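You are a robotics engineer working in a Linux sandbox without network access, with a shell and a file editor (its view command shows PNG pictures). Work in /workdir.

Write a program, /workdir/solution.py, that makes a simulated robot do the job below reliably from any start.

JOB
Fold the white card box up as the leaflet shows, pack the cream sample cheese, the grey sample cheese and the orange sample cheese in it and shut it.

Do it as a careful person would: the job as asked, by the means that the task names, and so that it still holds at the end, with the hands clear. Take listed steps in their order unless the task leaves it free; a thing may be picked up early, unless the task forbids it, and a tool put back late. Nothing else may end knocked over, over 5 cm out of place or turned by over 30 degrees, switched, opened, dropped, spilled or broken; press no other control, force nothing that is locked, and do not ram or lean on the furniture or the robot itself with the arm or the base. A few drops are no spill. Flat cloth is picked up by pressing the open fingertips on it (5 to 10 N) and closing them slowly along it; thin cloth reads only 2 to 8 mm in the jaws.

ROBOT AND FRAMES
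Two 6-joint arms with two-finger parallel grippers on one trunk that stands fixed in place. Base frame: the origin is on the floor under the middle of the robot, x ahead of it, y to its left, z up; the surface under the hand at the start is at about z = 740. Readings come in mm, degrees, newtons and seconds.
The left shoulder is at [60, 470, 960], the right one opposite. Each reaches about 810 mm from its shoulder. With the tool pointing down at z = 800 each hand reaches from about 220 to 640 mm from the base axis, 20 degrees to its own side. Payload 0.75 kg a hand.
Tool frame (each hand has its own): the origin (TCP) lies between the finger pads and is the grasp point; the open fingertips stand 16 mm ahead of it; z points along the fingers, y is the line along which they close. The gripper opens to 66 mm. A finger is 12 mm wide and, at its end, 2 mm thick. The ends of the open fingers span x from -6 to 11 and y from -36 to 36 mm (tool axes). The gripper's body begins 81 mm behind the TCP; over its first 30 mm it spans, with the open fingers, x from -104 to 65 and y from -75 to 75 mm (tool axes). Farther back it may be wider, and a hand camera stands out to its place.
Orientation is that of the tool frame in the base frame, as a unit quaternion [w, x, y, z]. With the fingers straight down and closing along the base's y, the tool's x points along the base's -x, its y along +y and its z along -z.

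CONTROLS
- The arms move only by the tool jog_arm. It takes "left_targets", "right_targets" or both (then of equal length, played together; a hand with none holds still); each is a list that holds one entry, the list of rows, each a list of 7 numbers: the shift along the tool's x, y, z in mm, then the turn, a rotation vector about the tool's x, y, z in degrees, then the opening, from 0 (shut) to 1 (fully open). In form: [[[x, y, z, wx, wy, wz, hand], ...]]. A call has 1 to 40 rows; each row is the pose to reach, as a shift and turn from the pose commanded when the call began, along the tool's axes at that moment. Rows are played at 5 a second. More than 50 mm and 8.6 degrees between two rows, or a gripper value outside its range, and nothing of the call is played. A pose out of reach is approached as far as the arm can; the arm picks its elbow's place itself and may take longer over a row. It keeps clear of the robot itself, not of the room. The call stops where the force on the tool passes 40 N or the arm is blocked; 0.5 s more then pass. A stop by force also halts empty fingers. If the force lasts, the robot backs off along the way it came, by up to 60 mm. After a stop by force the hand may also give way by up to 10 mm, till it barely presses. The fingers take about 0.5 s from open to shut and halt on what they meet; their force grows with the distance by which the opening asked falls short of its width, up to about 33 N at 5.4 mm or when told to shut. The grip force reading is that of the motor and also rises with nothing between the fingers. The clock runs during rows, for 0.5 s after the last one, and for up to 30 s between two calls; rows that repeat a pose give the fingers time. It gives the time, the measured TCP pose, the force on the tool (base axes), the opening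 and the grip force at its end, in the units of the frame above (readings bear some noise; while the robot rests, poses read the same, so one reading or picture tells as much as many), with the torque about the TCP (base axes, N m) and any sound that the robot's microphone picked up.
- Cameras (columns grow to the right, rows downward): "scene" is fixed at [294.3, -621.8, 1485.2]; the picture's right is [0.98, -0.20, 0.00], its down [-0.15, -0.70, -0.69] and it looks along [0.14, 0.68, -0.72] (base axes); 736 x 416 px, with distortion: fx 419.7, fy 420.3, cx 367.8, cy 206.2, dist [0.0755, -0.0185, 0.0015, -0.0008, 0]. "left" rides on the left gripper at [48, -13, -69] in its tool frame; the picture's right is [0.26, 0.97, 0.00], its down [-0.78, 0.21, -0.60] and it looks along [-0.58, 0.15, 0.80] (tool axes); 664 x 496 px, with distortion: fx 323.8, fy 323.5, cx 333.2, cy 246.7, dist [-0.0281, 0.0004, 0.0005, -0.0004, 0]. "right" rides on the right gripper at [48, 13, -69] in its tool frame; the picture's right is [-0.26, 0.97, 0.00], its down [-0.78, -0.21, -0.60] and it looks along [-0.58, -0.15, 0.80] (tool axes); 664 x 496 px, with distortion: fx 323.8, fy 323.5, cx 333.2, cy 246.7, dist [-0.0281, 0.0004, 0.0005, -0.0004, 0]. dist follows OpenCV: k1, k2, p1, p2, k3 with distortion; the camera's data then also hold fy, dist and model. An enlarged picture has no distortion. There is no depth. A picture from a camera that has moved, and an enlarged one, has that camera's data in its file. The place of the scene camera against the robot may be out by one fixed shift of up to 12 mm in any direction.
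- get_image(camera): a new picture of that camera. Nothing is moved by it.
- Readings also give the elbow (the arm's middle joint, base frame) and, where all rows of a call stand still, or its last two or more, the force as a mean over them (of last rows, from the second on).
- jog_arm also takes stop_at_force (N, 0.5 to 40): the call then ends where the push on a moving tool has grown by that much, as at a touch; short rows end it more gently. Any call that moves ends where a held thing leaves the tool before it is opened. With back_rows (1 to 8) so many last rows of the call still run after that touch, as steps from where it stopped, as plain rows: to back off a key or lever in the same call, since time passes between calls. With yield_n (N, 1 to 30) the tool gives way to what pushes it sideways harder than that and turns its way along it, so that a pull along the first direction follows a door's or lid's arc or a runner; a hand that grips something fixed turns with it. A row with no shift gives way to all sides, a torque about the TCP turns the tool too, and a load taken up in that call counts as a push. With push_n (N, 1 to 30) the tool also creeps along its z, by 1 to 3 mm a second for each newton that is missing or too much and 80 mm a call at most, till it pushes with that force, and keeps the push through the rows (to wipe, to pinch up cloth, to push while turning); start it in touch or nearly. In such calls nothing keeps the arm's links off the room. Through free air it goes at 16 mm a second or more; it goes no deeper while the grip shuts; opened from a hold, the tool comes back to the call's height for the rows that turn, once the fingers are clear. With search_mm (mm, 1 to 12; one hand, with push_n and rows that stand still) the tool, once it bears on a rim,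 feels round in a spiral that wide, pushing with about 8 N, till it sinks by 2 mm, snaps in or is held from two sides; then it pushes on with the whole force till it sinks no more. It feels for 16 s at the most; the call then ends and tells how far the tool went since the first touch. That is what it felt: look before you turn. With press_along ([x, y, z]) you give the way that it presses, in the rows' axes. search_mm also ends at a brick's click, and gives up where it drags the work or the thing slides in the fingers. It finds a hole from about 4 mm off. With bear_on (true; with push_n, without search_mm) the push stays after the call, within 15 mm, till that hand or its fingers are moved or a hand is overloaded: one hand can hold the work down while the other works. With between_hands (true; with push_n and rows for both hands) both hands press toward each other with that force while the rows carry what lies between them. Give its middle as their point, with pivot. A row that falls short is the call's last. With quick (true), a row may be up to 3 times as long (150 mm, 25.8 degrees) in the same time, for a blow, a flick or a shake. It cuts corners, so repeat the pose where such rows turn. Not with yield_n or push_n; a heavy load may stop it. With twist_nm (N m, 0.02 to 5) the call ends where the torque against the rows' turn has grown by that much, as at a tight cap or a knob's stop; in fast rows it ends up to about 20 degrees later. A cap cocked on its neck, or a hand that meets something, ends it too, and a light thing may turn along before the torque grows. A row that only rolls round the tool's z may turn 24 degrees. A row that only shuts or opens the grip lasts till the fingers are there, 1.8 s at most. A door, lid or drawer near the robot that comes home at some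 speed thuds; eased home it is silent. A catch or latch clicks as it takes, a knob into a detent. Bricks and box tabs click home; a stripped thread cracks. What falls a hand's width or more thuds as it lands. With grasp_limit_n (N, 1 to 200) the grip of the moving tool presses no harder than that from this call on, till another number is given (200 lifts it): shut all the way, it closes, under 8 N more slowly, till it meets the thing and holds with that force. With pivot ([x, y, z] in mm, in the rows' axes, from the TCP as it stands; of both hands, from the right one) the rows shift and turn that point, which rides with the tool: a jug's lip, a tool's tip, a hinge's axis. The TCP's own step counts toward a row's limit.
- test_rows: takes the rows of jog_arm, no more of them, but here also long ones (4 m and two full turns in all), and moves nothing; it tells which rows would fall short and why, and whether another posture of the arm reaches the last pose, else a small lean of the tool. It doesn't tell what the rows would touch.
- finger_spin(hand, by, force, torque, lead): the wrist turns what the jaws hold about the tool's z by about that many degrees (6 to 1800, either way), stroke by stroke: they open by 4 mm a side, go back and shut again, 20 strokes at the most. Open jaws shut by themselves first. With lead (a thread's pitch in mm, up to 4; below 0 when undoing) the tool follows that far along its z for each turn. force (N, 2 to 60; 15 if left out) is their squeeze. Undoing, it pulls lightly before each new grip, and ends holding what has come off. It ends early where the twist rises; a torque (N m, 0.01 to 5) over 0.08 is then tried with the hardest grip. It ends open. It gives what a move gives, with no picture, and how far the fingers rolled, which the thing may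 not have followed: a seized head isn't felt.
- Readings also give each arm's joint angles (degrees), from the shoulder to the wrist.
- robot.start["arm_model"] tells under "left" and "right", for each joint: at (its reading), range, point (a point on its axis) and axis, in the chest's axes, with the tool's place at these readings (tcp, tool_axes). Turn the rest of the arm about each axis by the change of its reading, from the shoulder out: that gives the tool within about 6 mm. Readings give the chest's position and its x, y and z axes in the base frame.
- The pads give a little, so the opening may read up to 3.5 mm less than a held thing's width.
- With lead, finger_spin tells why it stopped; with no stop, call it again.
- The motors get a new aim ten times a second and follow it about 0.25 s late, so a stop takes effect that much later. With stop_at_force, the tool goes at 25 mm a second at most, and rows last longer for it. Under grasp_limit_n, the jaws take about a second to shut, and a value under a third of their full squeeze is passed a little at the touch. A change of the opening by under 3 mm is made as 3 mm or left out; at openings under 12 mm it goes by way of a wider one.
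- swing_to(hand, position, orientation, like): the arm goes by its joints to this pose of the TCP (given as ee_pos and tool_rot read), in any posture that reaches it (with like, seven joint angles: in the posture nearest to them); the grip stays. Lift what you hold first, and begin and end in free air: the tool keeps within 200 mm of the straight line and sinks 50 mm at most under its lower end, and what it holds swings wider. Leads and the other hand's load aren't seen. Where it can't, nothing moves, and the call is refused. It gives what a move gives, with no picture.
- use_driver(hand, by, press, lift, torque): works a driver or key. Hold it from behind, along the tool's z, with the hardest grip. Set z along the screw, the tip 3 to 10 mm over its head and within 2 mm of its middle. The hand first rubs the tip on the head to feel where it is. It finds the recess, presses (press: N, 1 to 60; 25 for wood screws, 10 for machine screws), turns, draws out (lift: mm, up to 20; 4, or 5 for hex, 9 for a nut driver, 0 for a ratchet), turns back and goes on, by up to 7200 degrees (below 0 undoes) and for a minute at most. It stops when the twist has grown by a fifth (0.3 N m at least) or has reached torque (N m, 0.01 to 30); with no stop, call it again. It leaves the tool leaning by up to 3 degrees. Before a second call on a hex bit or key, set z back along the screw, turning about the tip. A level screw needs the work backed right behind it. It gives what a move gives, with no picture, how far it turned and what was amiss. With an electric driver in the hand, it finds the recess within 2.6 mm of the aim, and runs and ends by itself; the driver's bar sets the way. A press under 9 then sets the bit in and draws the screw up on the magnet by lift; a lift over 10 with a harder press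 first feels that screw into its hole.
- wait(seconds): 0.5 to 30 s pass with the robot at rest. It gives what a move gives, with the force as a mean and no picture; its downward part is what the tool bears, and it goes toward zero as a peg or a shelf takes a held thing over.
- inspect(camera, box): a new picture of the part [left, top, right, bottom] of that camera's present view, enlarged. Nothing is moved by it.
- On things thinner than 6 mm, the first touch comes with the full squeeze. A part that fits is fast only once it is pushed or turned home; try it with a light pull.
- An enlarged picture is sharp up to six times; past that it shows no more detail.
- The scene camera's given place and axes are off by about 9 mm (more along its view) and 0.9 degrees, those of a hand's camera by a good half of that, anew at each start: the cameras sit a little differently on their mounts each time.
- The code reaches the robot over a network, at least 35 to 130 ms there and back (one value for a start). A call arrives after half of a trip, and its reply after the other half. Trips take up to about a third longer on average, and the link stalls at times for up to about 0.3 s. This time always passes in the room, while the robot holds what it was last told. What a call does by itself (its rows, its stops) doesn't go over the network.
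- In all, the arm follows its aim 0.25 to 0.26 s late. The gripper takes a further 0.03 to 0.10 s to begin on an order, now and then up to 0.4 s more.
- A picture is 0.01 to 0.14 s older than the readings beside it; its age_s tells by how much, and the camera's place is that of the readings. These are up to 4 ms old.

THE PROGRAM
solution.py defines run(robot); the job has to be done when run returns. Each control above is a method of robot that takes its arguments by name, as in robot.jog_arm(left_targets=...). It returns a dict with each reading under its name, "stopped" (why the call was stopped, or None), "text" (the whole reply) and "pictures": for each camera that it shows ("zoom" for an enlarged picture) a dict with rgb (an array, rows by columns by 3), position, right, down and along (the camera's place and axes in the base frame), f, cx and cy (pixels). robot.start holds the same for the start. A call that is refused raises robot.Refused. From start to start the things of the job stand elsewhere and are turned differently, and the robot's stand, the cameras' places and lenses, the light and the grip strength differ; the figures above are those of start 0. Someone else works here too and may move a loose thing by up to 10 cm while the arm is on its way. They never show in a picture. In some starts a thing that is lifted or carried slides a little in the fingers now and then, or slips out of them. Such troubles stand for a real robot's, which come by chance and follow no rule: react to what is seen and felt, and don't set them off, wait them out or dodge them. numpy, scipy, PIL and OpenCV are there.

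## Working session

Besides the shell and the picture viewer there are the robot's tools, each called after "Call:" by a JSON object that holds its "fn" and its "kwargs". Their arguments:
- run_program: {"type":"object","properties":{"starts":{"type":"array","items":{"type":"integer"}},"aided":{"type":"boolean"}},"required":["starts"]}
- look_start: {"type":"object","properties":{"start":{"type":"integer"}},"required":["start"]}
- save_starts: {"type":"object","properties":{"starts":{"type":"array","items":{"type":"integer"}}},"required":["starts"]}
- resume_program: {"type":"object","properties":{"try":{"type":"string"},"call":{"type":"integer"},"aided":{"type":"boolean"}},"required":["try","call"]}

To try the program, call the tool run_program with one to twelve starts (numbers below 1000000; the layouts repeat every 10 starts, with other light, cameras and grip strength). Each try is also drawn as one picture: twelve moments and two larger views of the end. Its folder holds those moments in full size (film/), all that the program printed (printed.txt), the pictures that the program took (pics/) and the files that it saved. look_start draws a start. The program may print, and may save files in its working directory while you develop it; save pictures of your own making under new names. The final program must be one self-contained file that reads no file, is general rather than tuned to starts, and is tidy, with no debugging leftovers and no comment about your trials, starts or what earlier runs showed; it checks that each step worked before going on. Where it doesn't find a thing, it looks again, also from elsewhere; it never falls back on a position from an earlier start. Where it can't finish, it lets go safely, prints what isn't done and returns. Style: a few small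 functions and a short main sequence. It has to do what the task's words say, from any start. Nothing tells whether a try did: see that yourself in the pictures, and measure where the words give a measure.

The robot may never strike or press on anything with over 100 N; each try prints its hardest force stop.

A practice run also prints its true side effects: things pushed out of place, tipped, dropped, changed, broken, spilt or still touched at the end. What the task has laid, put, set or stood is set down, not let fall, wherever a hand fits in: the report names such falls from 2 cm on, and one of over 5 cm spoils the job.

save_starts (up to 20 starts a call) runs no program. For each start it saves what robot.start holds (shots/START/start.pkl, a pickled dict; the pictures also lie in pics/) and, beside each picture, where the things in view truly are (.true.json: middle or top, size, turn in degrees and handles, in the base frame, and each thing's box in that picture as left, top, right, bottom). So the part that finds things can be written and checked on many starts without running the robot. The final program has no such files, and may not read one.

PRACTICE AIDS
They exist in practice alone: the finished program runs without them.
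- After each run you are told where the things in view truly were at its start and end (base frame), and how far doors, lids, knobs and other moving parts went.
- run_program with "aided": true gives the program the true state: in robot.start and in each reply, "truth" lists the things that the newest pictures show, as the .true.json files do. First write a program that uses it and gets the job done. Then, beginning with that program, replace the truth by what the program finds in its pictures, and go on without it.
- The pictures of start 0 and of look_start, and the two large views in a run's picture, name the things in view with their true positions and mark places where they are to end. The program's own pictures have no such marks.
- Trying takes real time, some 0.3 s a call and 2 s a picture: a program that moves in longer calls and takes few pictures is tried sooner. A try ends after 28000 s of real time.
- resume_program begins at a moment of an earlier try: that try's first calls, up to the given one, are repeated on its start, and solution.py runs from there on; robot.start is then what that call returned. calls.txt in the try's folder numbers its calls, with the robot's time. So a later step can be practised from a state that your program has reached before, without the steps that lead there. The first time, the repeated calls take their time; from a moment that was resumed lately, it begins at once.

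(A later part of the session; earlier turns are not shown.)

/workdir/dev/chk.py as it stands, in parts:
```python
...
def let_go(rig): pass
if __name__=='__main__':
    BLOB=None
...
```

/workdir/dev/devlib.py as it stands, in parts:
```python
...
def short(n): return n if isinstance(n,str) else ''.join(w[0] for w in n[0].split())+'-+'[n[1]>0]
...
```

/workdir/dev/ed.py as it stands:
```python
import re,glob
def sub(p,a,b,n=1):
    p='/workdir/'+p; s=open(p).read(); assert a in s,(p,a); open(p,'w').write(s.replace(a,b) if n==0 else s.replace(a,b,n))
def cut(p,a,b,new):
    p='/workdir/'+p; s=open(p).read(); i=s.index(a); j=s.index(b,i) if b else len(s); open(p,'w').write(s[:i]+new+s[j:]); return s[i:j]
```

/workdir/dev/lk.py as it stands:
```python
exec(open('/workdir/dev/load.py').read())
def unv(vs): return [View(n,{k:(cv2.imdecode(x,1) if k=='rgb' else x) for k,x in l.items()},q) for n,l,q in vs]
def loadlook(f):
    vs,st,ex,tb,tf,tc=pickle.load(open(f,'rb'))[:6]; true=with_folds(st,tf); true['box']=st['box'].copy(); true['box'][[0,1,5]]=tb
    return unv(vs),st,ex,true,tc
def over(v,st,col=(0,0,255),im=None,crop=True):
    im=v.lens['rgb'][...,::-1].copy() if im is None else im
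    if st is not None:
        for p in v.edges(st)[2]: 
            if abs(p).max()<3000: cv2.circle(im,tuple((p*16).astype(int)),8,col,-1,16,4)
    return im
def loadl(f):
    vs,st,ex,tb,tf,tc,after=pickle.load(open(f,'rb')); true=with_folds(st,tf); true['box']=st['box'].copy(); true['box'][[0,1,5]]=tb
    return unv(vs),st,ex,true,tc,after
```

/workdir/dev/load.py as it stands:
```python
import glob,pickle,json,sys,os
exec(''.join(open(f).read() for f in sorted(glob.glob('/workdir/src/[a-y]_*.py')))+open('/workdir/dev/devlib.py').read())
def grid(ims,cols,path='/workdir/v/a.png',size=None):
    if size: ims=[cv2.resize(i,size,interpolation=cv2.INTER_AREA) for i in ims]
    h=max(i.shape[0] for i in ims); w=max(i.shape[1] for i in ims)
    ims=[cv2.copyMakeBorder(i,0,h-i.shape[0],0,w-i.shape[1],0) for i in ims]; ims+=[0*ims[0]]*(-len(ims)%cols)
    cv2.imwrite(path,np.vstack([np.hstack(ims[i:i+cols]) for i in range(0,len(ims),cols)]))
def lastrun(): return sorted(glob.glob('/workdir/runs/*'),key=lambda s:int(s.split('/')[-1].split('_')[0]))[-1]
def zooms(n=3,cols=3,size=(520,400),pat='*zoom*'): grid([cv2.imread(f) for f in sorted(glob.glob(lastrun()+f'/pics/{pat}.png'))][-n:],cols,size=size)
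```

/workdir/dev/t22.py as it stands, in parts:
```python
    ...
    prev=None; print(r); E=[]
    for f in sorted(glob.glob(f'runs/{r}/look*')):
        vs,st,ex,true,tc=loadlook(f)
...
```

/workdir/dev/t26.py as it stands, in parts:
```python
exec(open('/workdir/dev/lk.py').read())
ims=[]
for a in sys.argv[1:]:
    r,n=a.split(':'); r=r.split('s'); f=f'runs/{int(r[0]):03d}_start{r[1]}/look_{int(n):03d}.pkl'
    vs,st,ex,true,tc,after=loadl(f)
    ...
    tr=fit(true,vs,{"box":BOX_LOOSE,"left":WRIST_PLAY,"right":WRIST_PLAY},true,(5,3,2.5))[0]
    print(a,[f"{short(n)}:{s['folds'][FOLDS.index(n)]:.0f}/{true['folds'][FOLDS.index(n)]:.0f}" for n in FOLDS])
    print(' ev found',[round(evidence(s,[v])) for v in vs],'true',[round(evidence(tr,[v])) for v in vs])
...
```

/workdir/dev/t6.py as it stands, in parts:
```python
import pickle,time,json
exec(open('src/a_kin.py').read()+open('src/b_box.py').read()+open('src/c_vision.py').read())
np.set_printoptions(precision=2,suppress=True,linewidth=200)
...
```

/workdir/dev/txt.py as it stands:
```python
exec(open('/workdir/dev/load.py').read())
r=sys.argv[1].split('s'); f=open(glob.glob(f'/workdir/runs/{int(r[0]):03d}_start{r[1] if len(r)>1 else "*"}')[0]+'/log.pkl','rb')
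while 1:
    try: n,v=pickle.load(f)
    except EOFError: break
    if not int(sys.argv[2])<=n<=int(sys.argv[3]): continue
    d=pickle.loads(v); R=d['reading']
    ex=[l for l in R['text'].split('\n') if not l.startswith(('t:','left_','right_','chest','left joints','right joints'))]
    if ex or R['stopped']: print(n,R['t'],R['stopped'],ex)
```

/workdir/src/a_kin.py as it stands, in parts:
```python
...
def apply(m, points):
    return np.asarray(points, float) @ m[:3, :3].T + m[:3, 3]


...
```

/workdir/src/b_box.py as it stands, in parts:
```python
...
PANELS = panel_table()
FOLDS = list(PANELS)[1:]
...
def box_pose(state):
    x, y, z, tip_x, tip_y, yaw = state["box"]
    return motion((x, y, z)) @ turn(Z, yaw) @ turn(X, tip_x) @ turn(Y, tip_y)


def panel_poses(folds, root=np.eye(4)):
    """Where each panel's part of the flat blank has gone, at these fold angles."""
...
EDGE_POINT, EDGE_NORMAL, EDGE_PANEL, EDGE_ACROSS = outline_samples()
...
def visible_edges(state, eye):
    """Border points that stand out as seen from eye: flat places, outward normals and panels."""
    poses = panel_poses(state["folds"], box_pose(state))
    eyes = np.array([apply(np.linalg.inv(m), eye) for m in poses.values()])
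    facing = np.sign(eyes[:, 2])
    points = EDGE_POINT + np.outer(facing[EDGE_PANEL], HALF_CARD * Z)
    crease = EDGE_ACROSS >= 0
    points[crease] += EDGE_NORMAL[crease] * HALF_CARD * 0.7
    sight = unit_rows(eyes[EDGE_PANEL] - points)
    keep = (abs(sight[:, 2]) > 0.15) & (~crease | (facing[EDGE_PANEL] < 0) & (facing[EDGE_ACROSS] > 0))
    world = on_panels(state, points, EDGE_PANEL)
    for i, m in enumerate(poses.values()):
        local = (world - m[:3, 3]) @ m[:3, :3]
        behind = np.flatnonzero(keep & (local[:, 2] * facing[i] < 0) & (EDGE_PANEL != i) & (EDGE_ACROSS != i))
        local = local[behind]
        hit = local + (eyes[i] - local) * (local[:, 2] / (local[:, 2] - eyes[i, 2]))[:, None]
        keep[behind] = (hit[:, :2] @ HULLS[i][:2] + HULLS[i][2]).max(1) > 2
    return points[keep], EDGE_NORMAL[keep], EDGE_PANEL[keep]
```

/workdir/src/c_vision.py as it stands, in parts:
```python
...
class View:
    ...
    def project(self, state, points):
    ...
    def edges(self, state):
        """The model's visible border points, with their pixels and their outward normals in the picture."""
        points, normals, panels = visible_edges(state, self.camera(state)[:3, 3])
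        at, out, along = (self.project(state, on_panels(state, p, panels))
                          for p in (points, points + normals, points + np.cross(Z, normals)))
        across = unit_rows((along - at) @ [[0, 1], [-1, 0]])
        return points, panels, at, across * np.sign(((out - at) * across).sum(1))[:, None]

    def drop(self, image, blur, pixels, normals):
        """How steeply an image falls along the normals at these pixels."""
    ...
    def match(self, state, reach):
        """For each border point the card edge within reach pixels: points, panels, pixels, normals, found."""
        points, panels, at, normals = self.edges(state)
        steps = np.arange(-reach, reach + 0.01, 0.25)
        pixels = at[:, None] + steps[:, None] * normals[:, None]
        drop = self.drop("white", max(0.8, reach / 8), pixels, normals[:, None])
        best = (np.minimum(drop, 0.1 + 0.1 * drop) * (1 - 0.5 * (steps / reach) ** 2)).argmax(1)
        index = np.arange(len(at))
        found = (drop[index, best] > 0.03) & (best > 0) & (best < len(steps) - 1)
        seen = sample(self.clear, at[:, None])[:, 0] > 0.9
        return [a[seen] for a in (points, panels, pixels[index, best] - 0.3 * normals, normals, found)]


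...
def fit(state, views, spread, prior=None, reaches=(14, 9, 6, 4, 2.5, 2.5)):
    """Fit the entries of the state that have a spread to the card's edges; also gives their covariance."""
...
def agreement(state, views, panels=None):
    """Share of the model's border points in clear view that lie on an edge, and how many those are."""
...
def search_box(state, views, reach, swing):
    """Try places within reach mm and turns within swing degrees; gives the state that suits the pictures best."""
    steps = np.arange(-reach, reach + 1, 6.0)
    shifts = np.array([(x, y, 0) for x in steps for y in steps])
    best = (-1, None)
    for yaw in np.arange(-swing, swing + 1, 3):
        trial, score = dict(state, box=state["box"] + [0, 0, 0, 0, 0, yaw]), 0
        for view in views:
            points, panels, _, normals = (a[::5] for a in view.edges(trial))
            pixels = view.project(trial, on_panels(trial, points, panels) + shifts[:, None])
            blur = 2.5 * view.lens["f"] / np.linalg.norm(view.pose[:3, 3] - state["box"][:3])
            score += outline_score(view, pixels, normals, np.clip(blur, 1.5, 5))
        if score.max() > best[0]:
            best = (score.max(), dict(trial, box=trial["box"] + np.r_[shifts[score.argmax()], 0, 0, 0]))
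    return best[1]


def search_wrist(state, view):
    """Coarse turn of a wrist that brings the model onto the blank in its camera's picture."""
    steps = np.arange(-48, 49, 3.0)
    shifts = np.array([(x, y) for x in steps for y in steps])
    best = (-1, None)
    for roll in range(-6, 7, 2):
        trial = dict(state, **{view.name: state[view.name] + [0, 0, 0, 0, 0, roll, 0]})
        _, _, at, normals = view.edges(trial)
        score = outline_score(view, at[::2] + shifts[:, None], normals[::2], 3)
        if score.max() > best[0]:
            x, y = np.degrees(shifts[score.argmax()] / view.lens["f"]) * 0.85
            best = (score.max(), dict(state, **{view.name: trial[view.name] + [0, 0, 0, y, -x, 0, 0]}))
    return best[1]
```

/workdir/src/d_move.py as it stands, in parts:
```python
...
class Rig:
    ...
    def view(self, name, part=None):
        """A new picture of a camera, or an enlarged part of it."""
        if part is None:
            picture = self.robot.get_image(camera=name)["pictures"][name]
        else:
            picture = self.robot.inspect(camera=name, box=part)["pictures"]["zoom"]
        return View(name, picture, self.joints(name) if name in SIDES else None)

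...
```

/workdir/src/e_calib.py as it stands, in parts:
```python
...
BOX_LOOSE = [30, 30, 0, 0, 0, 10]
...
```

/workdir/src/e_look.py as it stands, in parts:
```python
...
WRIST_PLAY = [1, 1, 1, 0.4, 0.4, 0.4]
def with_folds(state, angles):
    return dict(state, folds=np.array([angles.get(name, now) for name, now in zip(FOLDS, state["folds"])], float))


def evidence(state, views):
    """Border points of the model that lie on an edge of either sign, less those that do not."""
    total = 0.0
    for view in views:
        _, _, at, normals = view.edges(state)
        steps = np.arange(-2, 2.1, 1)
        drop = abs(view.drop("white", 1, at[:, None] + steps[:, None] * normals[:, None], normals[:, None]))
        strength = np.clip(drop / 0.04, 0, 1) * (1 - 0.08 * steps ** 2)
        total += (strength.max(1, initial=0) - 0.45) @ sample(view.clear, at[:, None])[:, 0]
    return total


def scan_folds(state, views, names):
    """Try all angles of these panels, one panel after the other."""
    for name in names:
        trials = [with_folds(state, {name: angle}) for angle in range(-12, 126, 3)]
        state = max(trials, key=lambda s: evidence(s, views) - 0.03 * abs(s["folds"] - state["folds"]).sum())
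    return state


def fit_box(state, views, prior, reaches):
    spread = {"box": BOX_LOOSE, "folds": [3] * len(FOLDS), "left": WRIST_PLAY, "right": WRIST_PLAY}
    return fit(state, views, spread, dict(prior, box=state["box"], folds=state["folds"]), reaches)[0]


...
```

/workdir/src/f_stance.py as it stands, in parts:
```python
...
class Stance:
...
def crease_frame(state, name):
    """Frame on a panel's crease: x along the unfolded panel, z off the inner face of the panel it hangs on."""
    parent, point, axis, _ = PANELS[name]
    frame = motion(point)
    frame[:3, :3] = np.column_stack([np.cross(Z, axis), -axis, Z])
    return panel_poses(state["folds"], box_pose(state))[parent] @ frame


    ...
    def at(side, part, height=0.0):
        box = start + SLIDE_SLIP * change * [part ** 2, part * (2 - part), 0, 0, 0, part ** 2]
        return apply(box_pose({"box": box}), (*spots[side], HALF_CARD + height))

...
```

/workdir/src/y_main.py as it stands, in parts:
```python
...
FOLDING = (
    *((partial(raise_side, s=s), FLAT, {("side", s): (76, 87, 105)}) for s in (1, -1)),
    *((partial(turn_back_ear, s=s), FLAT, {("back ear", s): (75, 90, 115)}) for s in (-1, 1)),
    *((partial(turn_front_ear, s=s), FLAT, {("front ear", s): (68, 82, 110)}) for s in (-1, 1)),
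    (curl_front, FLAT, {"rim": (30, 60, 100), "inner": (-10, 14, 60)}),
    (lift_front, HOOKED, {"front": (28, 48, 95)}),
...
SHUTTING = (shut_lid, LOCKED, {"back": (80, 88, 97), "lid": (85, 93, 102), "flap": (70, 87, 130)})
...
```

View /workdir/v/a.png

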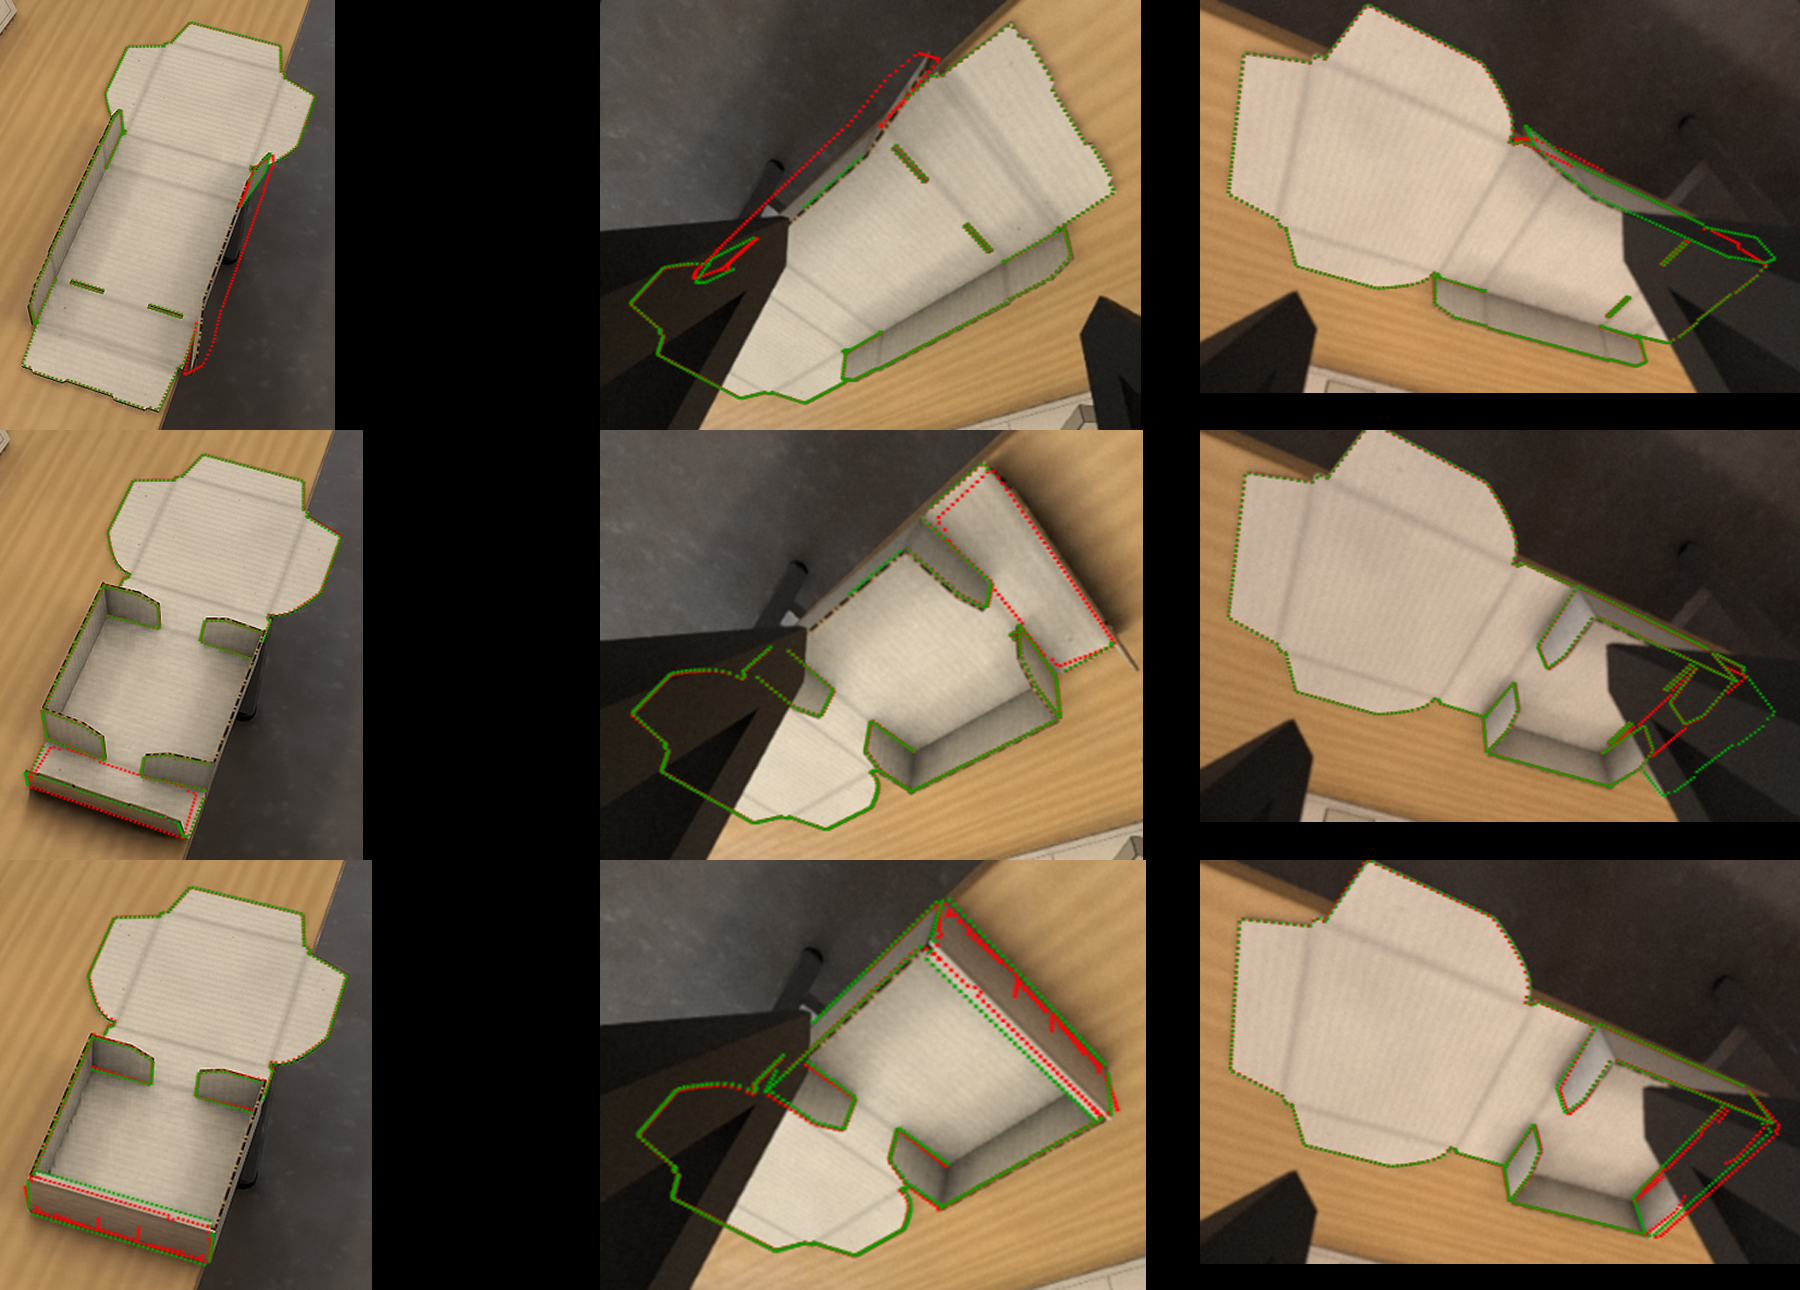

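```bash
cd /workdir && cat > dev/t27.py <<'E'
exec(open('/workdir/dev/lk.py').read())
ims=[]
for a in sys.argv[1:]:
    r,n,k=a.split(':'); r=r.split('s'); f=f'runs/{int(r[0]):03d}_start{r[1]}/look_{int(n):03d}.pkl'
    vs,st,ex,true,tc,after=loadl(f)
    tr=fit(true,vs,{"box":BOX_LOOSE,"left":WRIST_PLAY,"right":WRIST_PLAY},true,(5,3,2.5))[0]
    v=vs[int(k)]; c=v.project(tr,apply(box_pose(tr),[(0,75,25)]))[0]; R=110 if int(k) else 90
    lo=np.clip(c-R,0,None).astype(int); im=v.lens['rgb'][lo[1]:lo[1]+2*R,lo[0]:lo[0]+2*R,::-1]; z=600/(2*R); im=cv2.resize(im,None,fx=z,fy=z,interpolation=cv2.INTER_CUBIC)
    ims.append(im.copy())
    for p in v.edges(tr)[2]: cv2.circle(im,tuple((((p+.5-lo)*z-.5)*16).astype(int)),20,(0,160,0),-1,16,4)
    ims.append(im)
grid(ims,4)
E
python3 dev/t27.py 59s7:422:1 59s7:422:0
```

```text
(no output)
```

View /workdir/v/a.png

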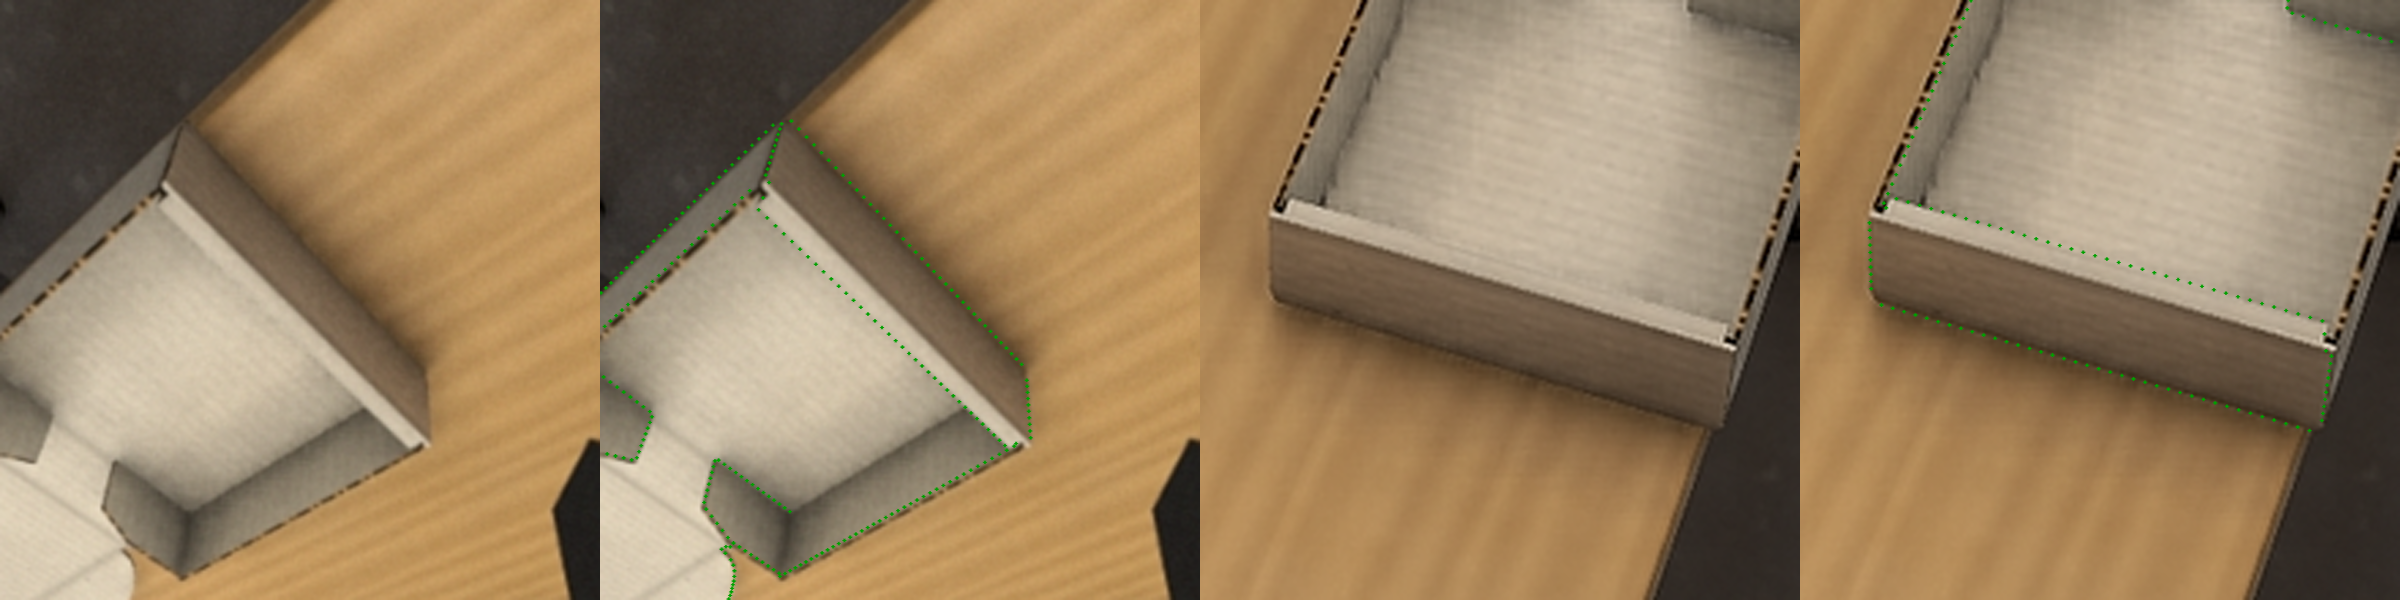

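```bash
cd /workdir && cp -r src old/src_ctx8a && cat > /tmp/e.py <<'E'
exec(open('/workdir/dev/ed.py').read())
sub('src/b_box.py','''    """Border points that stand out as seen from eye: flat places, outward normals and panels."""''','''    """Border points that stand out as seen from eye: flat places, outward normals, panels, and which are lit."""''')
sub('src/b_box.py','''    keep = (abs(sight[:, 2]) > 0.15) & (~crease | (facing[EDGE_PANEL] < 0) & (facing[EDGE_ACROSS] > 0))
''','''    light = facing * [m[2, 2] for m in poses.values()]
    ridge = (facing[EDGE_PANEL] < 0) & ((facing[EDGE_ACROSS] > 0) | (light[EDGE_PANEL] > light[EDGE_ACROSS] + 0.6))
    keep = (abs(sight[:, 2]) > 0.15) & (~crease | ridge)
''')
sub('src/b_box.py','''    return points[keep], EDGE_NORMAL[keep], EDGE_PANEL[keep]''','''    return points[keep], EDGE_NORMAL[keep], EDGE_PANEL[keep], light[EDGE_PANEL[keep]] > 0.8''')
sub('src/c_vision.py','''        """The model's visible border points, with their pixels and their outward normals in the picture."""
        points, normals, panels = ''','''        """The model's visible border points, their panels, pixels and outward normals, and which are lit."""
        points, normals, panels, lit = ''')
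sub('src/c_vision.py','''.sum(1))[:, None]

    def drop''','''.sum(1))[:, None], lit

    def drop''')
sub('src/c_vision.py','points, panels, at, normals = self.edges(state)','points, panels, at, normals, _ = self.edges(state)')
sub('src/c_vision.py','points, panels, _, normals = (a[::5]','points, panels, _, normals, _ = (a[::5]')
sub('src/c_vision.py','_, _, at, normals = view.edges(trial)','_, _, at, normals, _ = view.edges(trial)')
sub('src/e_look.py','''that lie on an edge of either sign, less those that do not."""''','''that lie on an edge, less those that do not; shaded card may be the darker side."""''')
sub('src/e_look.py','_, _, at, normals = view.edges(state)','_, _, at, normals, lit = view.edges(state)')
sub('src/e_look.py','''        drop = abs(view.drop("white", 1, at[:, None] + steps[:, None] * normals[:, None], normals[:, None]))
        strength = np.clip(drop / 0.04, 0, 1)''','''        drop = view.drop("white", 1, at[:, None] + steps[:, None] * normals[:, None], normals[:, None])
        strength = np.clip(np.where(lit[:, None], drop, abs(drop)) / 0.04, 0, 1)''')
sub('src/f_stance.py','''    """Frame on a panel's crease: x along the unfolded panel, z off the inner face of the panel it hangs on."""
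    parent, point, axis, _ = PANELS[name]''','''    """Frame on a panel's crease where that lies on the table: x along the unfolded panel, z up."""
    _, point, axis, _ = PANELS[name]''')
sub('src/f_stance.py','''    return panel_poses(state["folds"], box_pose(state))[parent] @ frame''','''    return box_pose(state) @ frame''')
E
python3 /tmp/e.py; grep -n "crease_frame" src/*.py | cut -c1-170
cat > dev/t28.py <<'E'
exec(open('/workdir/dev/lk.py').read())
from multiprocessing import Pool
STEPS=[{n:u for n,(_,u,_) in s[2].items()} for s in (*FOLDING,SHUTTING)]
def nominal(k):
    d={}
    for s in STEPS[:k]: d.update(s)
    return np.array([d.get(n,0.) for n in FOLDS],float)
def stage(true):
    return min(range(len(STEPS)+1),key=lambda k:abs(nominal(k)-true['folds']).sum())
def job(f):
    vs,st,ex,true,tc,after=loadl(f)
    if not ex: return ''
    k=stage(true); out=''
    for j in (k-1,k):
        if not 0<=j<len(STEPS): continue
        s0=dict(st,folds=nominal(j),box=true['box']+[2,-2,0,0,0,.7]); e=STEPS[j]
        a,b=[fit_box(g,vs,s0,(8,5,3,2.5)) for g in (with_folds(s0,e),s0)]
        ea,eb=evidence(a,vs),evidence(b,vs); c=fit_box(scan_folds(a if ea>eb else b,vs,e),vs,s0,(4,2.5,2.5)); ec=evidence(c,vs)
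        right=a if j<k else b; F=lambda s:','.join(f"{s['folds'][FOLDS.index(n)]:.0f}" for n in e)
        out+=f"{j:2d} {short(list(e)[0]):5s} {'done' if j<k else 'not '} {f[5:].replace('_start','s').replace('/look_',':')[:-4]:10s} margin {(ea-eb)*(1 if j<k else -1):4.0f} scan +{ec-max(ea,eb):3.0f} true {F(true)} fit {F(right)} scan {F(c)} box {(right['box']-true['box'])[[0,1,5]].round(1)} ag {agreement(right,vs)[0]:.2f}\n"
    return out
if __name__=='__main__':
    fs=sorted(sum([glob.glob(f'runs/{r}/look*') for r in sys.argv[1:]],[]))
    with Pool(2) as p: L=''.join(p.map(job,fs)).splitlines()
    open('/tmp/t28.txt','w').write('\n'.join(sorted(L))+'\n')
    import re,itertools
    for key,g in itertools.groupby(sorted(L),key=lambda l:l[:13]):
        g=list(g); print(key,'margin',sorted(int(re.search(r'margin +(-?\d+)',l)[1]) for l in g)[:5],'scan',sorted(int(re.search(r'scan \+ *(-?\d+)',l)[1]) for l in g)[-4:],len(g))
E
export OMP_NUM_THREADS=1; time python3 dev/t28.py '059*'
```

```text
src/f_stance.py:31:def crease_frame(state, name):
src/f_stance.py:76:        return Stance(crease_frame(dict(rig.state, box=box), "front"), -18).aim(-3.5, height, 0, opening)
src/f_stance.py:202:    stance = Stance(crease_frame(hold.rig.state, "front"), -22, 1)
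src/g_fold.py:14:        pry_up(hold, "right", Stance(crease_frame(rig.state, name), pry_lean, facing), length, y, force)
src/g_fold.py:17:    sweep = Sweep(rig, "right", Stance(crease_frame(rig.state, name), lean, facing), length, y, 12, stiffness=stiffness)
src/g_fold.py:42:            pry_up(hold, "left", Stance(crease_frame(rig.state, "rim"), -24), 54.1, -12, 10, roll=34)
src/g_fold.py:45:    sweep = Sweep(rig, "left", Stance(crease_frame(rig.state, "rim")), 55, -58, 9, (-31, -42), 0.13, 7)
src/g_fold.py:60:        frame = crease_frame(rig.state, "front")
src/g_fold.py:69:        frame = crease_frame(rig.state, "front")
src/g_fold.py:88:        frame = crease_frame(rig.state, "back")
src/i_shut.py:69:    back, front = Stance(crease_frame(rig.state, "back"), 0, -1), Stance(crease_frame(rig.state, "front"))
 0 s+    done margin [109, 109, 117, 119, 119] scan [2, 3, 3, 3] 7
 1 s-    done margin [9, 38, 66, 103, 161] scan [4, 6, 25, 52] 6
 1 s-    not  margin [64, 71, 75, 75, 78] scan [0, 3, 3, 5] 7
 2 be-   done margin [30, 34, 37, 39, 40] scan [1, 1, 3, 5] 6
 2 be-   not  margin [22, 22, 25, 29, 34] scan [4, 11, 12, 12] 6
 3 be+   done margin [52, 53, 58, 65, 66] scan [-1, 0, 0, 9] 6
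 3 be+   not  margin [54, 54, 60, 64, 65] scan [5, 9, 9, 10] 6
 4 fe-   done margin [28, 36, 36, 38, 49] scan [-1, 0, 4, 7] 6
 4 fe-   not  margin [12, 19, 20, 30, 36] scan [-1, 7, 7, 10] 6
 5 fe+   done margin [34, 35, 37, 37, 38] scan [0, 0, 1, 1] 16
 5 fe+   not  margin [37, 39, 43, 48, 53] scan [0, 1, 4, 7] 6
 6 rim   done margin [28, 34, 43, 73, 76] scan [-1, -1, 0, 0] 5
 6 rim   not  margin [41, 62, 63, 65, 67] scan [0, 0, 0, 0] 16
 7 front done margin [61, 65, 77, 92, 115] scan [-2, -1, 1, 28] 8
 7 front not  margin [93, 110, 115, 162, 166] scan [-1, -1, 0, 25] 5
 8 front done margin [96, 130, 132, 137, 137] scan [22, 23, 27, 30] 7
 8 front not  margin [52, 90, 96, 107, 118] scan [-2, -1, 1, 28] 8
 9 w+    done margin [66, 73, 84, 88, 93] scan [17, 20, 28, 31] 8
 9 w+    not  margin [50, 60, 61, 61, 62] scan [2, 2, 2, 8] 7
10 w-    done margin [69, 114, 120] scan [-1, 3, 6] 3
10 w-    not  margin [32, 34, 42, 61, 62] scan [12, 13, 18, 31] 8
11 flap  done margin [56, 57, 60, 76] scan [-1, -1, 1, 4] 4
11 flap  not  margin [61, 64, 65] scan [1, 3, 6] 3
12 back  done margin [273, 282, 333] scan [0, 8, 14] 3
12 back  not  margin [243, 270, 295, 320] scan [-1, 2, 4, 4] 4
13 back  done margin [230, 240, 248] scan [8, 11, 33] 3
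13 back  not  margin [216, 264, 265] scan [-3, 11, 29] 3
real	2m33.616s
user	4m37.817s
sys	0m3.406s
```

```bash
cd /workdir && awk '{ if (match($0,/scan \+ *-?[0-9]+/)) { v=substr($0,RSTART+6,RLENGTH-6)+0; if (v>14) print } }' /tmp/t28.txt | cut -c1-150; echo; grep -E "^( 1|13| 6| 8).*done" /tmp/t28.txt | cut -c1-150
```

```text
 1 s-    done 059s2:128  margin   66 scan + 25 true 87 fit 84 scan 92 box [-0.4  0.2 -0.2] ag 0.87
 1 s-    done 059s6:141  margin   38 scan + 52 true 87 fit 85 scan 69 box [ 0.2  0.4 -0.6] ag 0.88
 7 front done 059s6:297  margin   65 scan + 28 true 53 fit 53 scan 62 box [-0.3 -0.1 -0.7] ag 0.83
 7 front not  059s6:237  margin   93 scan + 25 true 0 fit -1 scan 3 box [ 0.2 -0.1 -0.6] ag 0.81
 8 front done 059s2:276  margin   96 scan + 21 true 90,82,97 fit 88,92,91 scan 88,99,89 box [-0.7 -0.7  0.2] ag 0.85
 8 front done 059s4:331  margin  130 scan + 30 true 89,90,89 fit 87,92,89 scan 87,100,88 box [-1.2 -1.9  0.8] ag 0.85
 8 front done 059s4:365  margin  132 scan + 27 true 89,93,87 fit 87,93,90 scan 87,100,88 box [-1.2 -2.1  0.6] ag 0.85
 8 front done 059s7:352  margin  139 scan + 22 true 89,89,90 fit 87,92,89 scan 86,99,88 box [ 0.7 -2.2 -0.2] ag 0.80
 8 front done 059s7:422  margin  137 scan + 23 true 89,91,88 fit 87,92,89 scan 86,99,88 box [ 0.1 -1.4  0.2] ag 0.80
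 8 front not  059s6:297  margin   52 scan + 28 true 53,67,30 fit 53,62,16 scan 62,65,18 box [-0.3 -0.1 -0.7] ag 0.83
 9 w+    done 059s2:318  margin   73 scan + 28 true 95 fit 96 scan 115 box [-0.   0.7 -0.4] ag 0.83
 9 w+    done 059s2:337  margin   66 scan + 20 true 95 fit 96 scan 115 box [-0.3  0.9  0.2] ag 0.84
 9 w+    done 059s2:386  margin   95 scan + 17 true 95 fit 96 scan 96 box [-0.5  0.9 -0.3] ag 0.85
 9 w+    done 059s4:407  margin   84 scan + 31 true 95 fit 96 scan 96 box [ 0.4 -1.6  0.4] ag 0.85
10 w-    not  059s2:386  margin   62 scan + 18 true 1 fit 1 scan 4 box [-0.5  0.9 -0.3] ag 0.85
10 w-    not  059s4:407  margin   71 scan + 31 true 0 fit 1 scan -2 box [ 0.4 -1.6  0.4] ag 0.85
13 back  done 059s4:584  margin  248 scan + 33 true 88,95,84 fit 90,92,87 scan 90,91,72 box [ 0.5 -1.9  0.7] ag 0.93
13 back  not  059s4:518  margin  264 scan + 29 true 41,0,56 fit 40,1,57 scan 41,0,59 box [ 0.6 -1.2  0.3] ag 0.85

 1 s-    done 059s1:180  margin  103 scan +  4 true 87 fit 85 scan 85 box [ 1.3  0.9 -0.1] ag 0.87
 1 s-    done 059s2:128  margin   66 scan + 25 true 87 fit 84 scan 92 box [-0.4  0.2 -0.2] ag 0.87
 1 s-    done 059s4:145  margin  194 scan +  6 true 88 fit 85 scan 85 box [-1.  -0.8  0.1] ag 0.84
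 1 s-    done 059s6:141  margin   38 scan + 52 true 87 fit 85 scan 69 box [ 0.2  0.4 -0.6] ag 0.88
 1 s-    done 059s7:109  margin    9 scan +  1 true 87 fit 85 scan 85 box [ 0.4 -0.3  0.1] ag 0.85
 1 s-    done 059s9:150  margin  161 scan + -1 true 86 fit 83 scan 83 box [0.6 1.2 0.4] ag 0.91
 6 rim   done 059s2:224  margin   34 scan +  0 true 64,10 fit 60,14 scan 61,13 box [-0.2 -0.5 -0. ] ag 0.89
 6 rim   done 059s4:281  margin   73 scan + -1 true 65,11 fit 61,14 scan 68,119 box [-1.4  0.4  0.5] ag 0.84
 6 rim   done 059s6:237  margin   28 scan + -0 true 67,11 fit 62,16 scan 67,13 box [ 0.2 -0.1 -0.6] ag 0.81
 6 rim   done 059s7:205  margin   76 scan + -1 true 63,10 fit 59,13 scan 59,14 box [-0.1  0.7 -0.6] ag 0.79
 6 rim   done 059s9:301  margin   43 scan + -3 true 62,14 fit 61,15 scan 66,12 box [0.9 0.5 0.4] ag 0.78
 8 front done 059s2:276  margin   96 scan + 21 true 90,82,97 fit 88,92,91 scan 88,99,89 box [-0.7 -0.7  0.2] ag 0.85
 8 front done 059s4:331  margin  130 scan + 30 true 89,90,89 fit 87,92,89 scan 87,100,88 box [-1.2 -1.9  0.8] ag 0.85
 8 front done 059s4:365  margin  132 scan + 27 true 89,93,87 fit 87,93,90 scan 87,100,88 box [-1.2 -2.1  0.6] ag 0.85
 8 front done 059s6:323  margin  162 scan + -3 true 89,89,90 fit 87,94,94 scan 87,95,93 box [ 0.6  0.1 -0.1] ag 0.85
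 8 front done 059s7:352  margin  139 scan + 22 true 89,89,90 fit 87,92,89 scan 86,99,88 box [ 0.7 -2.2 -0.2] ag 0.80
 8 front done 059s7:422  margin  137 scan + 23 true 89,91,88 fit 87,92,89 scan 86,99,88 box [ 0.1 -1.4  0.2] ag 0.80
 8 front done 059s9:353  margin  137 scan +  8 true 89,87,92 fit 87,94,94 scan 87,95,93 box [0.7 0.6 0.4] ag 0.82
13 back  done 059s4:584  margin  248 scan + 33 true 88,95,84 fit 90,92,87 scan 90,91,72 box [ 0.5 -1.9  0.7] ag 0.93
13 back  done 059s6:502  margin  240 scan +  8 true 88,95,84 fit 84,99,87 scan 83,100,105 box [ 0.3  4.2 -0.3] ag 0.86
13 back  done 059s9:544  margin  230 scan + 11 true 88,95,85 fit 85,98,87 scan 85,98,69 box [ 1.2  3.3 -0.2] ag 0.85
```

```bash
cd /workdir && for s in 2 4 6 7 9; do echo == $s; python3 dev/txt.py 59s$s 0 600 | grep -i -E "click|thud|crack" | cut -c1-150; done; python3 dev/logs.py 59s4 l 340 360;
```

```text
== 2
268 545.0 None ['heard: click, click']
== 4
323 675.4 None ['heard: click, click', 'stops so far: 2, the hardest at 40 N']
== 6
315 617.8 None ['heard: click, click']
== 7
344 711.6 None ['heard: click, click']
== 9
344 679.9 None ['heard: click, click', 'stops so far: 2, the hardest at 42 N']
340 |l w44 tips -4,52,65 -4,85,32 e -4,-2,-6 F 8,-5,-3  404,-72,-1 rim=90 front=89 inner=89 fe-=90 be+=90 fe+=90 be-=90 s-=89 s+=89 
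341 |l w44 tips -6,48,55 -6,85,28 e -6,-1,-4 F -9,9,3  404,-72,-1  
342 |l w41 tips 4,52,40 4,91,24 e -4,4,-8 F -9,12,2  404,-72,-1  
343 |l w38 tips 2,49,30 2,89,29 e -6,2,-11 F -11,18,2  404,-72,-1  
344 |l w35 tips 0,49,21 0,86,21 e -8,-1,-11 F 12,-19,-5  404,-72,-1  
345 |l w30 tips 2,54,18 2,85,19 e -6,-1,-7 F 10,-16,-4  404,-72,-1  
346 |l w23 tips 4,63,12 4,87,12 e -4,1,-8 F 11,-18,-5  404,-73,-1  
347 |l w9 tips 6,73,12 6,84,12 e -2,5,-4 F -15,23,6  406,-73,-1  
348 |l w9 tips 4,74,12 5,84,12 e -3,2,-4 F -11,16,4  405,-73,-1  
349 |l w10 tips 4,74,11 4,86,12 e -3,2,-5 F -12,20,16  405,-73,-1  
350 |l w9 tips 4,74,12 4,84,12 e -3,2,-4 F -10,14,1  404,-72,-1  
351 |l w10 tips 4,74,9 4,86,11 e -4,2,-6 F -11,21,15  404,-73,-1  
352 |l w9 tips 3,74,9 3,85,9 e -5,3,-7 F -12,17,3  404,-72,-1  
353 |l w10 tips 4,75,7 4,86,9 e -4,3,-8 F -13,22,14  404,-72,-1  
354 |l w9 tips 4,74,10 4,85,9 e -4,3,-7 F -10,17,2  404,-72,-1  
355 |l w10 tips 4,74,7 4,86,8 e -4,3,-8 F -13,22,15  404,-72,-1  
356 |l w9 tips 3,74,9 3,85,8 e -5,3,-7 F -10,16,1  404,-72,-1  
357 |l w10 tips 3,74,6 3,86,8 e -4,3,-9 F -13,22,16  404,-72,-1  
358 |l w5 tips 6,74,69 6,80,69 e -2,-0,-3 F 0,-2,-5  404,-72,-1  
359 |l w5 tips 7,73,71 7,80,71 e -0,-1,-1 F 5,-8,-4  404,-72,-1  
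360 |l w5 tips 8,73,73 8,80,73 e 0,-1,1 F 4,-9,-4  405,-71,-1  
```

```bash
cd /workdir && cat dev/t24.py; ls runs/059_start1/pics | head -90 | tr '\n' ' '; sed -n 1,5p runs/059_start1/calls.txt | cut -c1-200; sed -n 35,80p runs/059_start1/calls.txt | cut -c1-60 | tr '\n' ';'
```

```text
exec(open('/workdir/dev/lk.py').read())
def test(tag,v,st,tc,mid,reach):
    s=''
    for k,p in tc.items():
        q,sc=spot_cheese(st,v,k,mid if mid is not None else p,reach); e=q[:2]-p[:2]
        s+=f' | {k[0]} {sc:.2f} '+(f'{e[0]:.0f},{e[1]:.0f}' if abs(e).max()<20 else 'XX')
    print(tag,s)
for s in range(0,0):
    d=pickle.load(open(f'shots/{s}/start.pkl','rb'))
    T=json.load(open(glob.glob(f'shots/{s}/pics/*scene*.true.json')[0])); T=T if isinstance(T,list) else T['things']
    tc={t['name'].split()[0]:t['centre'] for t in T if 'cheese' in t['name']}
    test(s,View('scene',d['pictures']['scene']),first_state(),tc,(500,200),270)
for f in sorted(glob.glob('runs/05*/cal_*')):
    vs,st,pr,tb,tc=pickle.load(open(f,'rb')); test(f[5:16],unv(vs)[-1],st,tc,(500,200),270)
for f in sorted(glob.glob('runs/057*/look_3[0-5]*')+glob.glob('runs/058_start15/look_3[4-9]*')):
    vs,st,ex,true,tc=loadlook(f); t=time.time(); test(f[-7:-4],vs[1],st,tc,None,120)
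print(time.time()-t)
000_left.json 000_left.png 000_right.json 000_right.png 000_scene.json 000_scene.png 003_scene.json 003_scene.png 004_zoom.json 004_zoom.png 007_left.json 007_left.png 009_left.json 009_left.png 012_left.json 012_left.png 014_left.json 014_left.png 017_left.json 017_left.png 019_left.json 019_left.png 022_left.json 022_left.png 026_right.json 026_right.png 029_right.json 029_right.png 031_right.json 031_right.png 034_right.json 034_right.png 036_right.json 036_right.png 039_right.json 039_right.png 041_right.json 041_right.png 044_zoom.json 044_zoom.png 047_left.json 047_left.png 050_left.json 050_left.png 052_left.json 052_left.png 054_left.json 054_left.png 056_left.json 056_left.png 060_left.json 060_left.png 062_left.json 062_left.png 065_left.json 065_left.png 068_left.json 068_left.png 070_left.json 070_left.png 073_left.json 073_left.png 075_left.json 075_left.png 078_left.json 078_left.png 081_left.json 081_left.png 083_left.json 083_left.png 085_left.json 085_left.png 089_left.json 089_left.png 091_left.json 091_left.png 095_left.json 095_left.png 097_left.json 097_left.png 100_left.json 100_left.png 102_left.json 102_left.png 104_left.json 104_left.png 105_right.json 105_right.png 108_zoom.json 108_zoom.png 1 1.9 s swing_to
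2 4.5 s swing_to
3 4.6 s get_image
4 6.5 s inspect
5 10.3 s jog_arm
35 63.5 s inspect;36 64.5 s wait;37 67.7 s jog_arm;38 67.7 s get_image;39 68.6 s jog_arm;40 68.6 s get_image;41 69.5 s jog_arm;42 69.5 s get_image;43 71.2 s jog_arm;44 71.2 s get_image;45 73.3 s jog_arm;46 73.4 s get_image;47 74.4 s jog_arm;48 76.2 s jog_arm;49 76.2 s get_image;50 77.7 s jog_arm;51 77.7 s get_image;52 80.0 s jog_arm;53 80.1 s get_image;54 81.1 s jog_arm;55 82.9 s jog_arm;56 82.9 s get_image;57 84.2 s jog_arm;58 84.3 s get_image;59 86.6 s jog_arm;60 86.6 s get_image;61 87.7 s jog_arm;62 87.7 s get_image;63 88.8 s jog_arm;64 90.5 s jog_arm;65 90.5 s get_image;66 92.0 s jog_arm;67 92.1 s get_image;68 94.4 s jog_arm;69 94.4 s get_image;70 95.5 s jog_arm;71 95.5 s get_image;72 96.6 s jog_arm;73 98.3 s jog_arm;74 98.4 s get_image;75 99.9 s jog_arm;76 99.9 s get_image;77 100.8 s swing_to;78 101.6 s swing_to;79 102.4 s jog_arm;80 102.4 s get_image;
```

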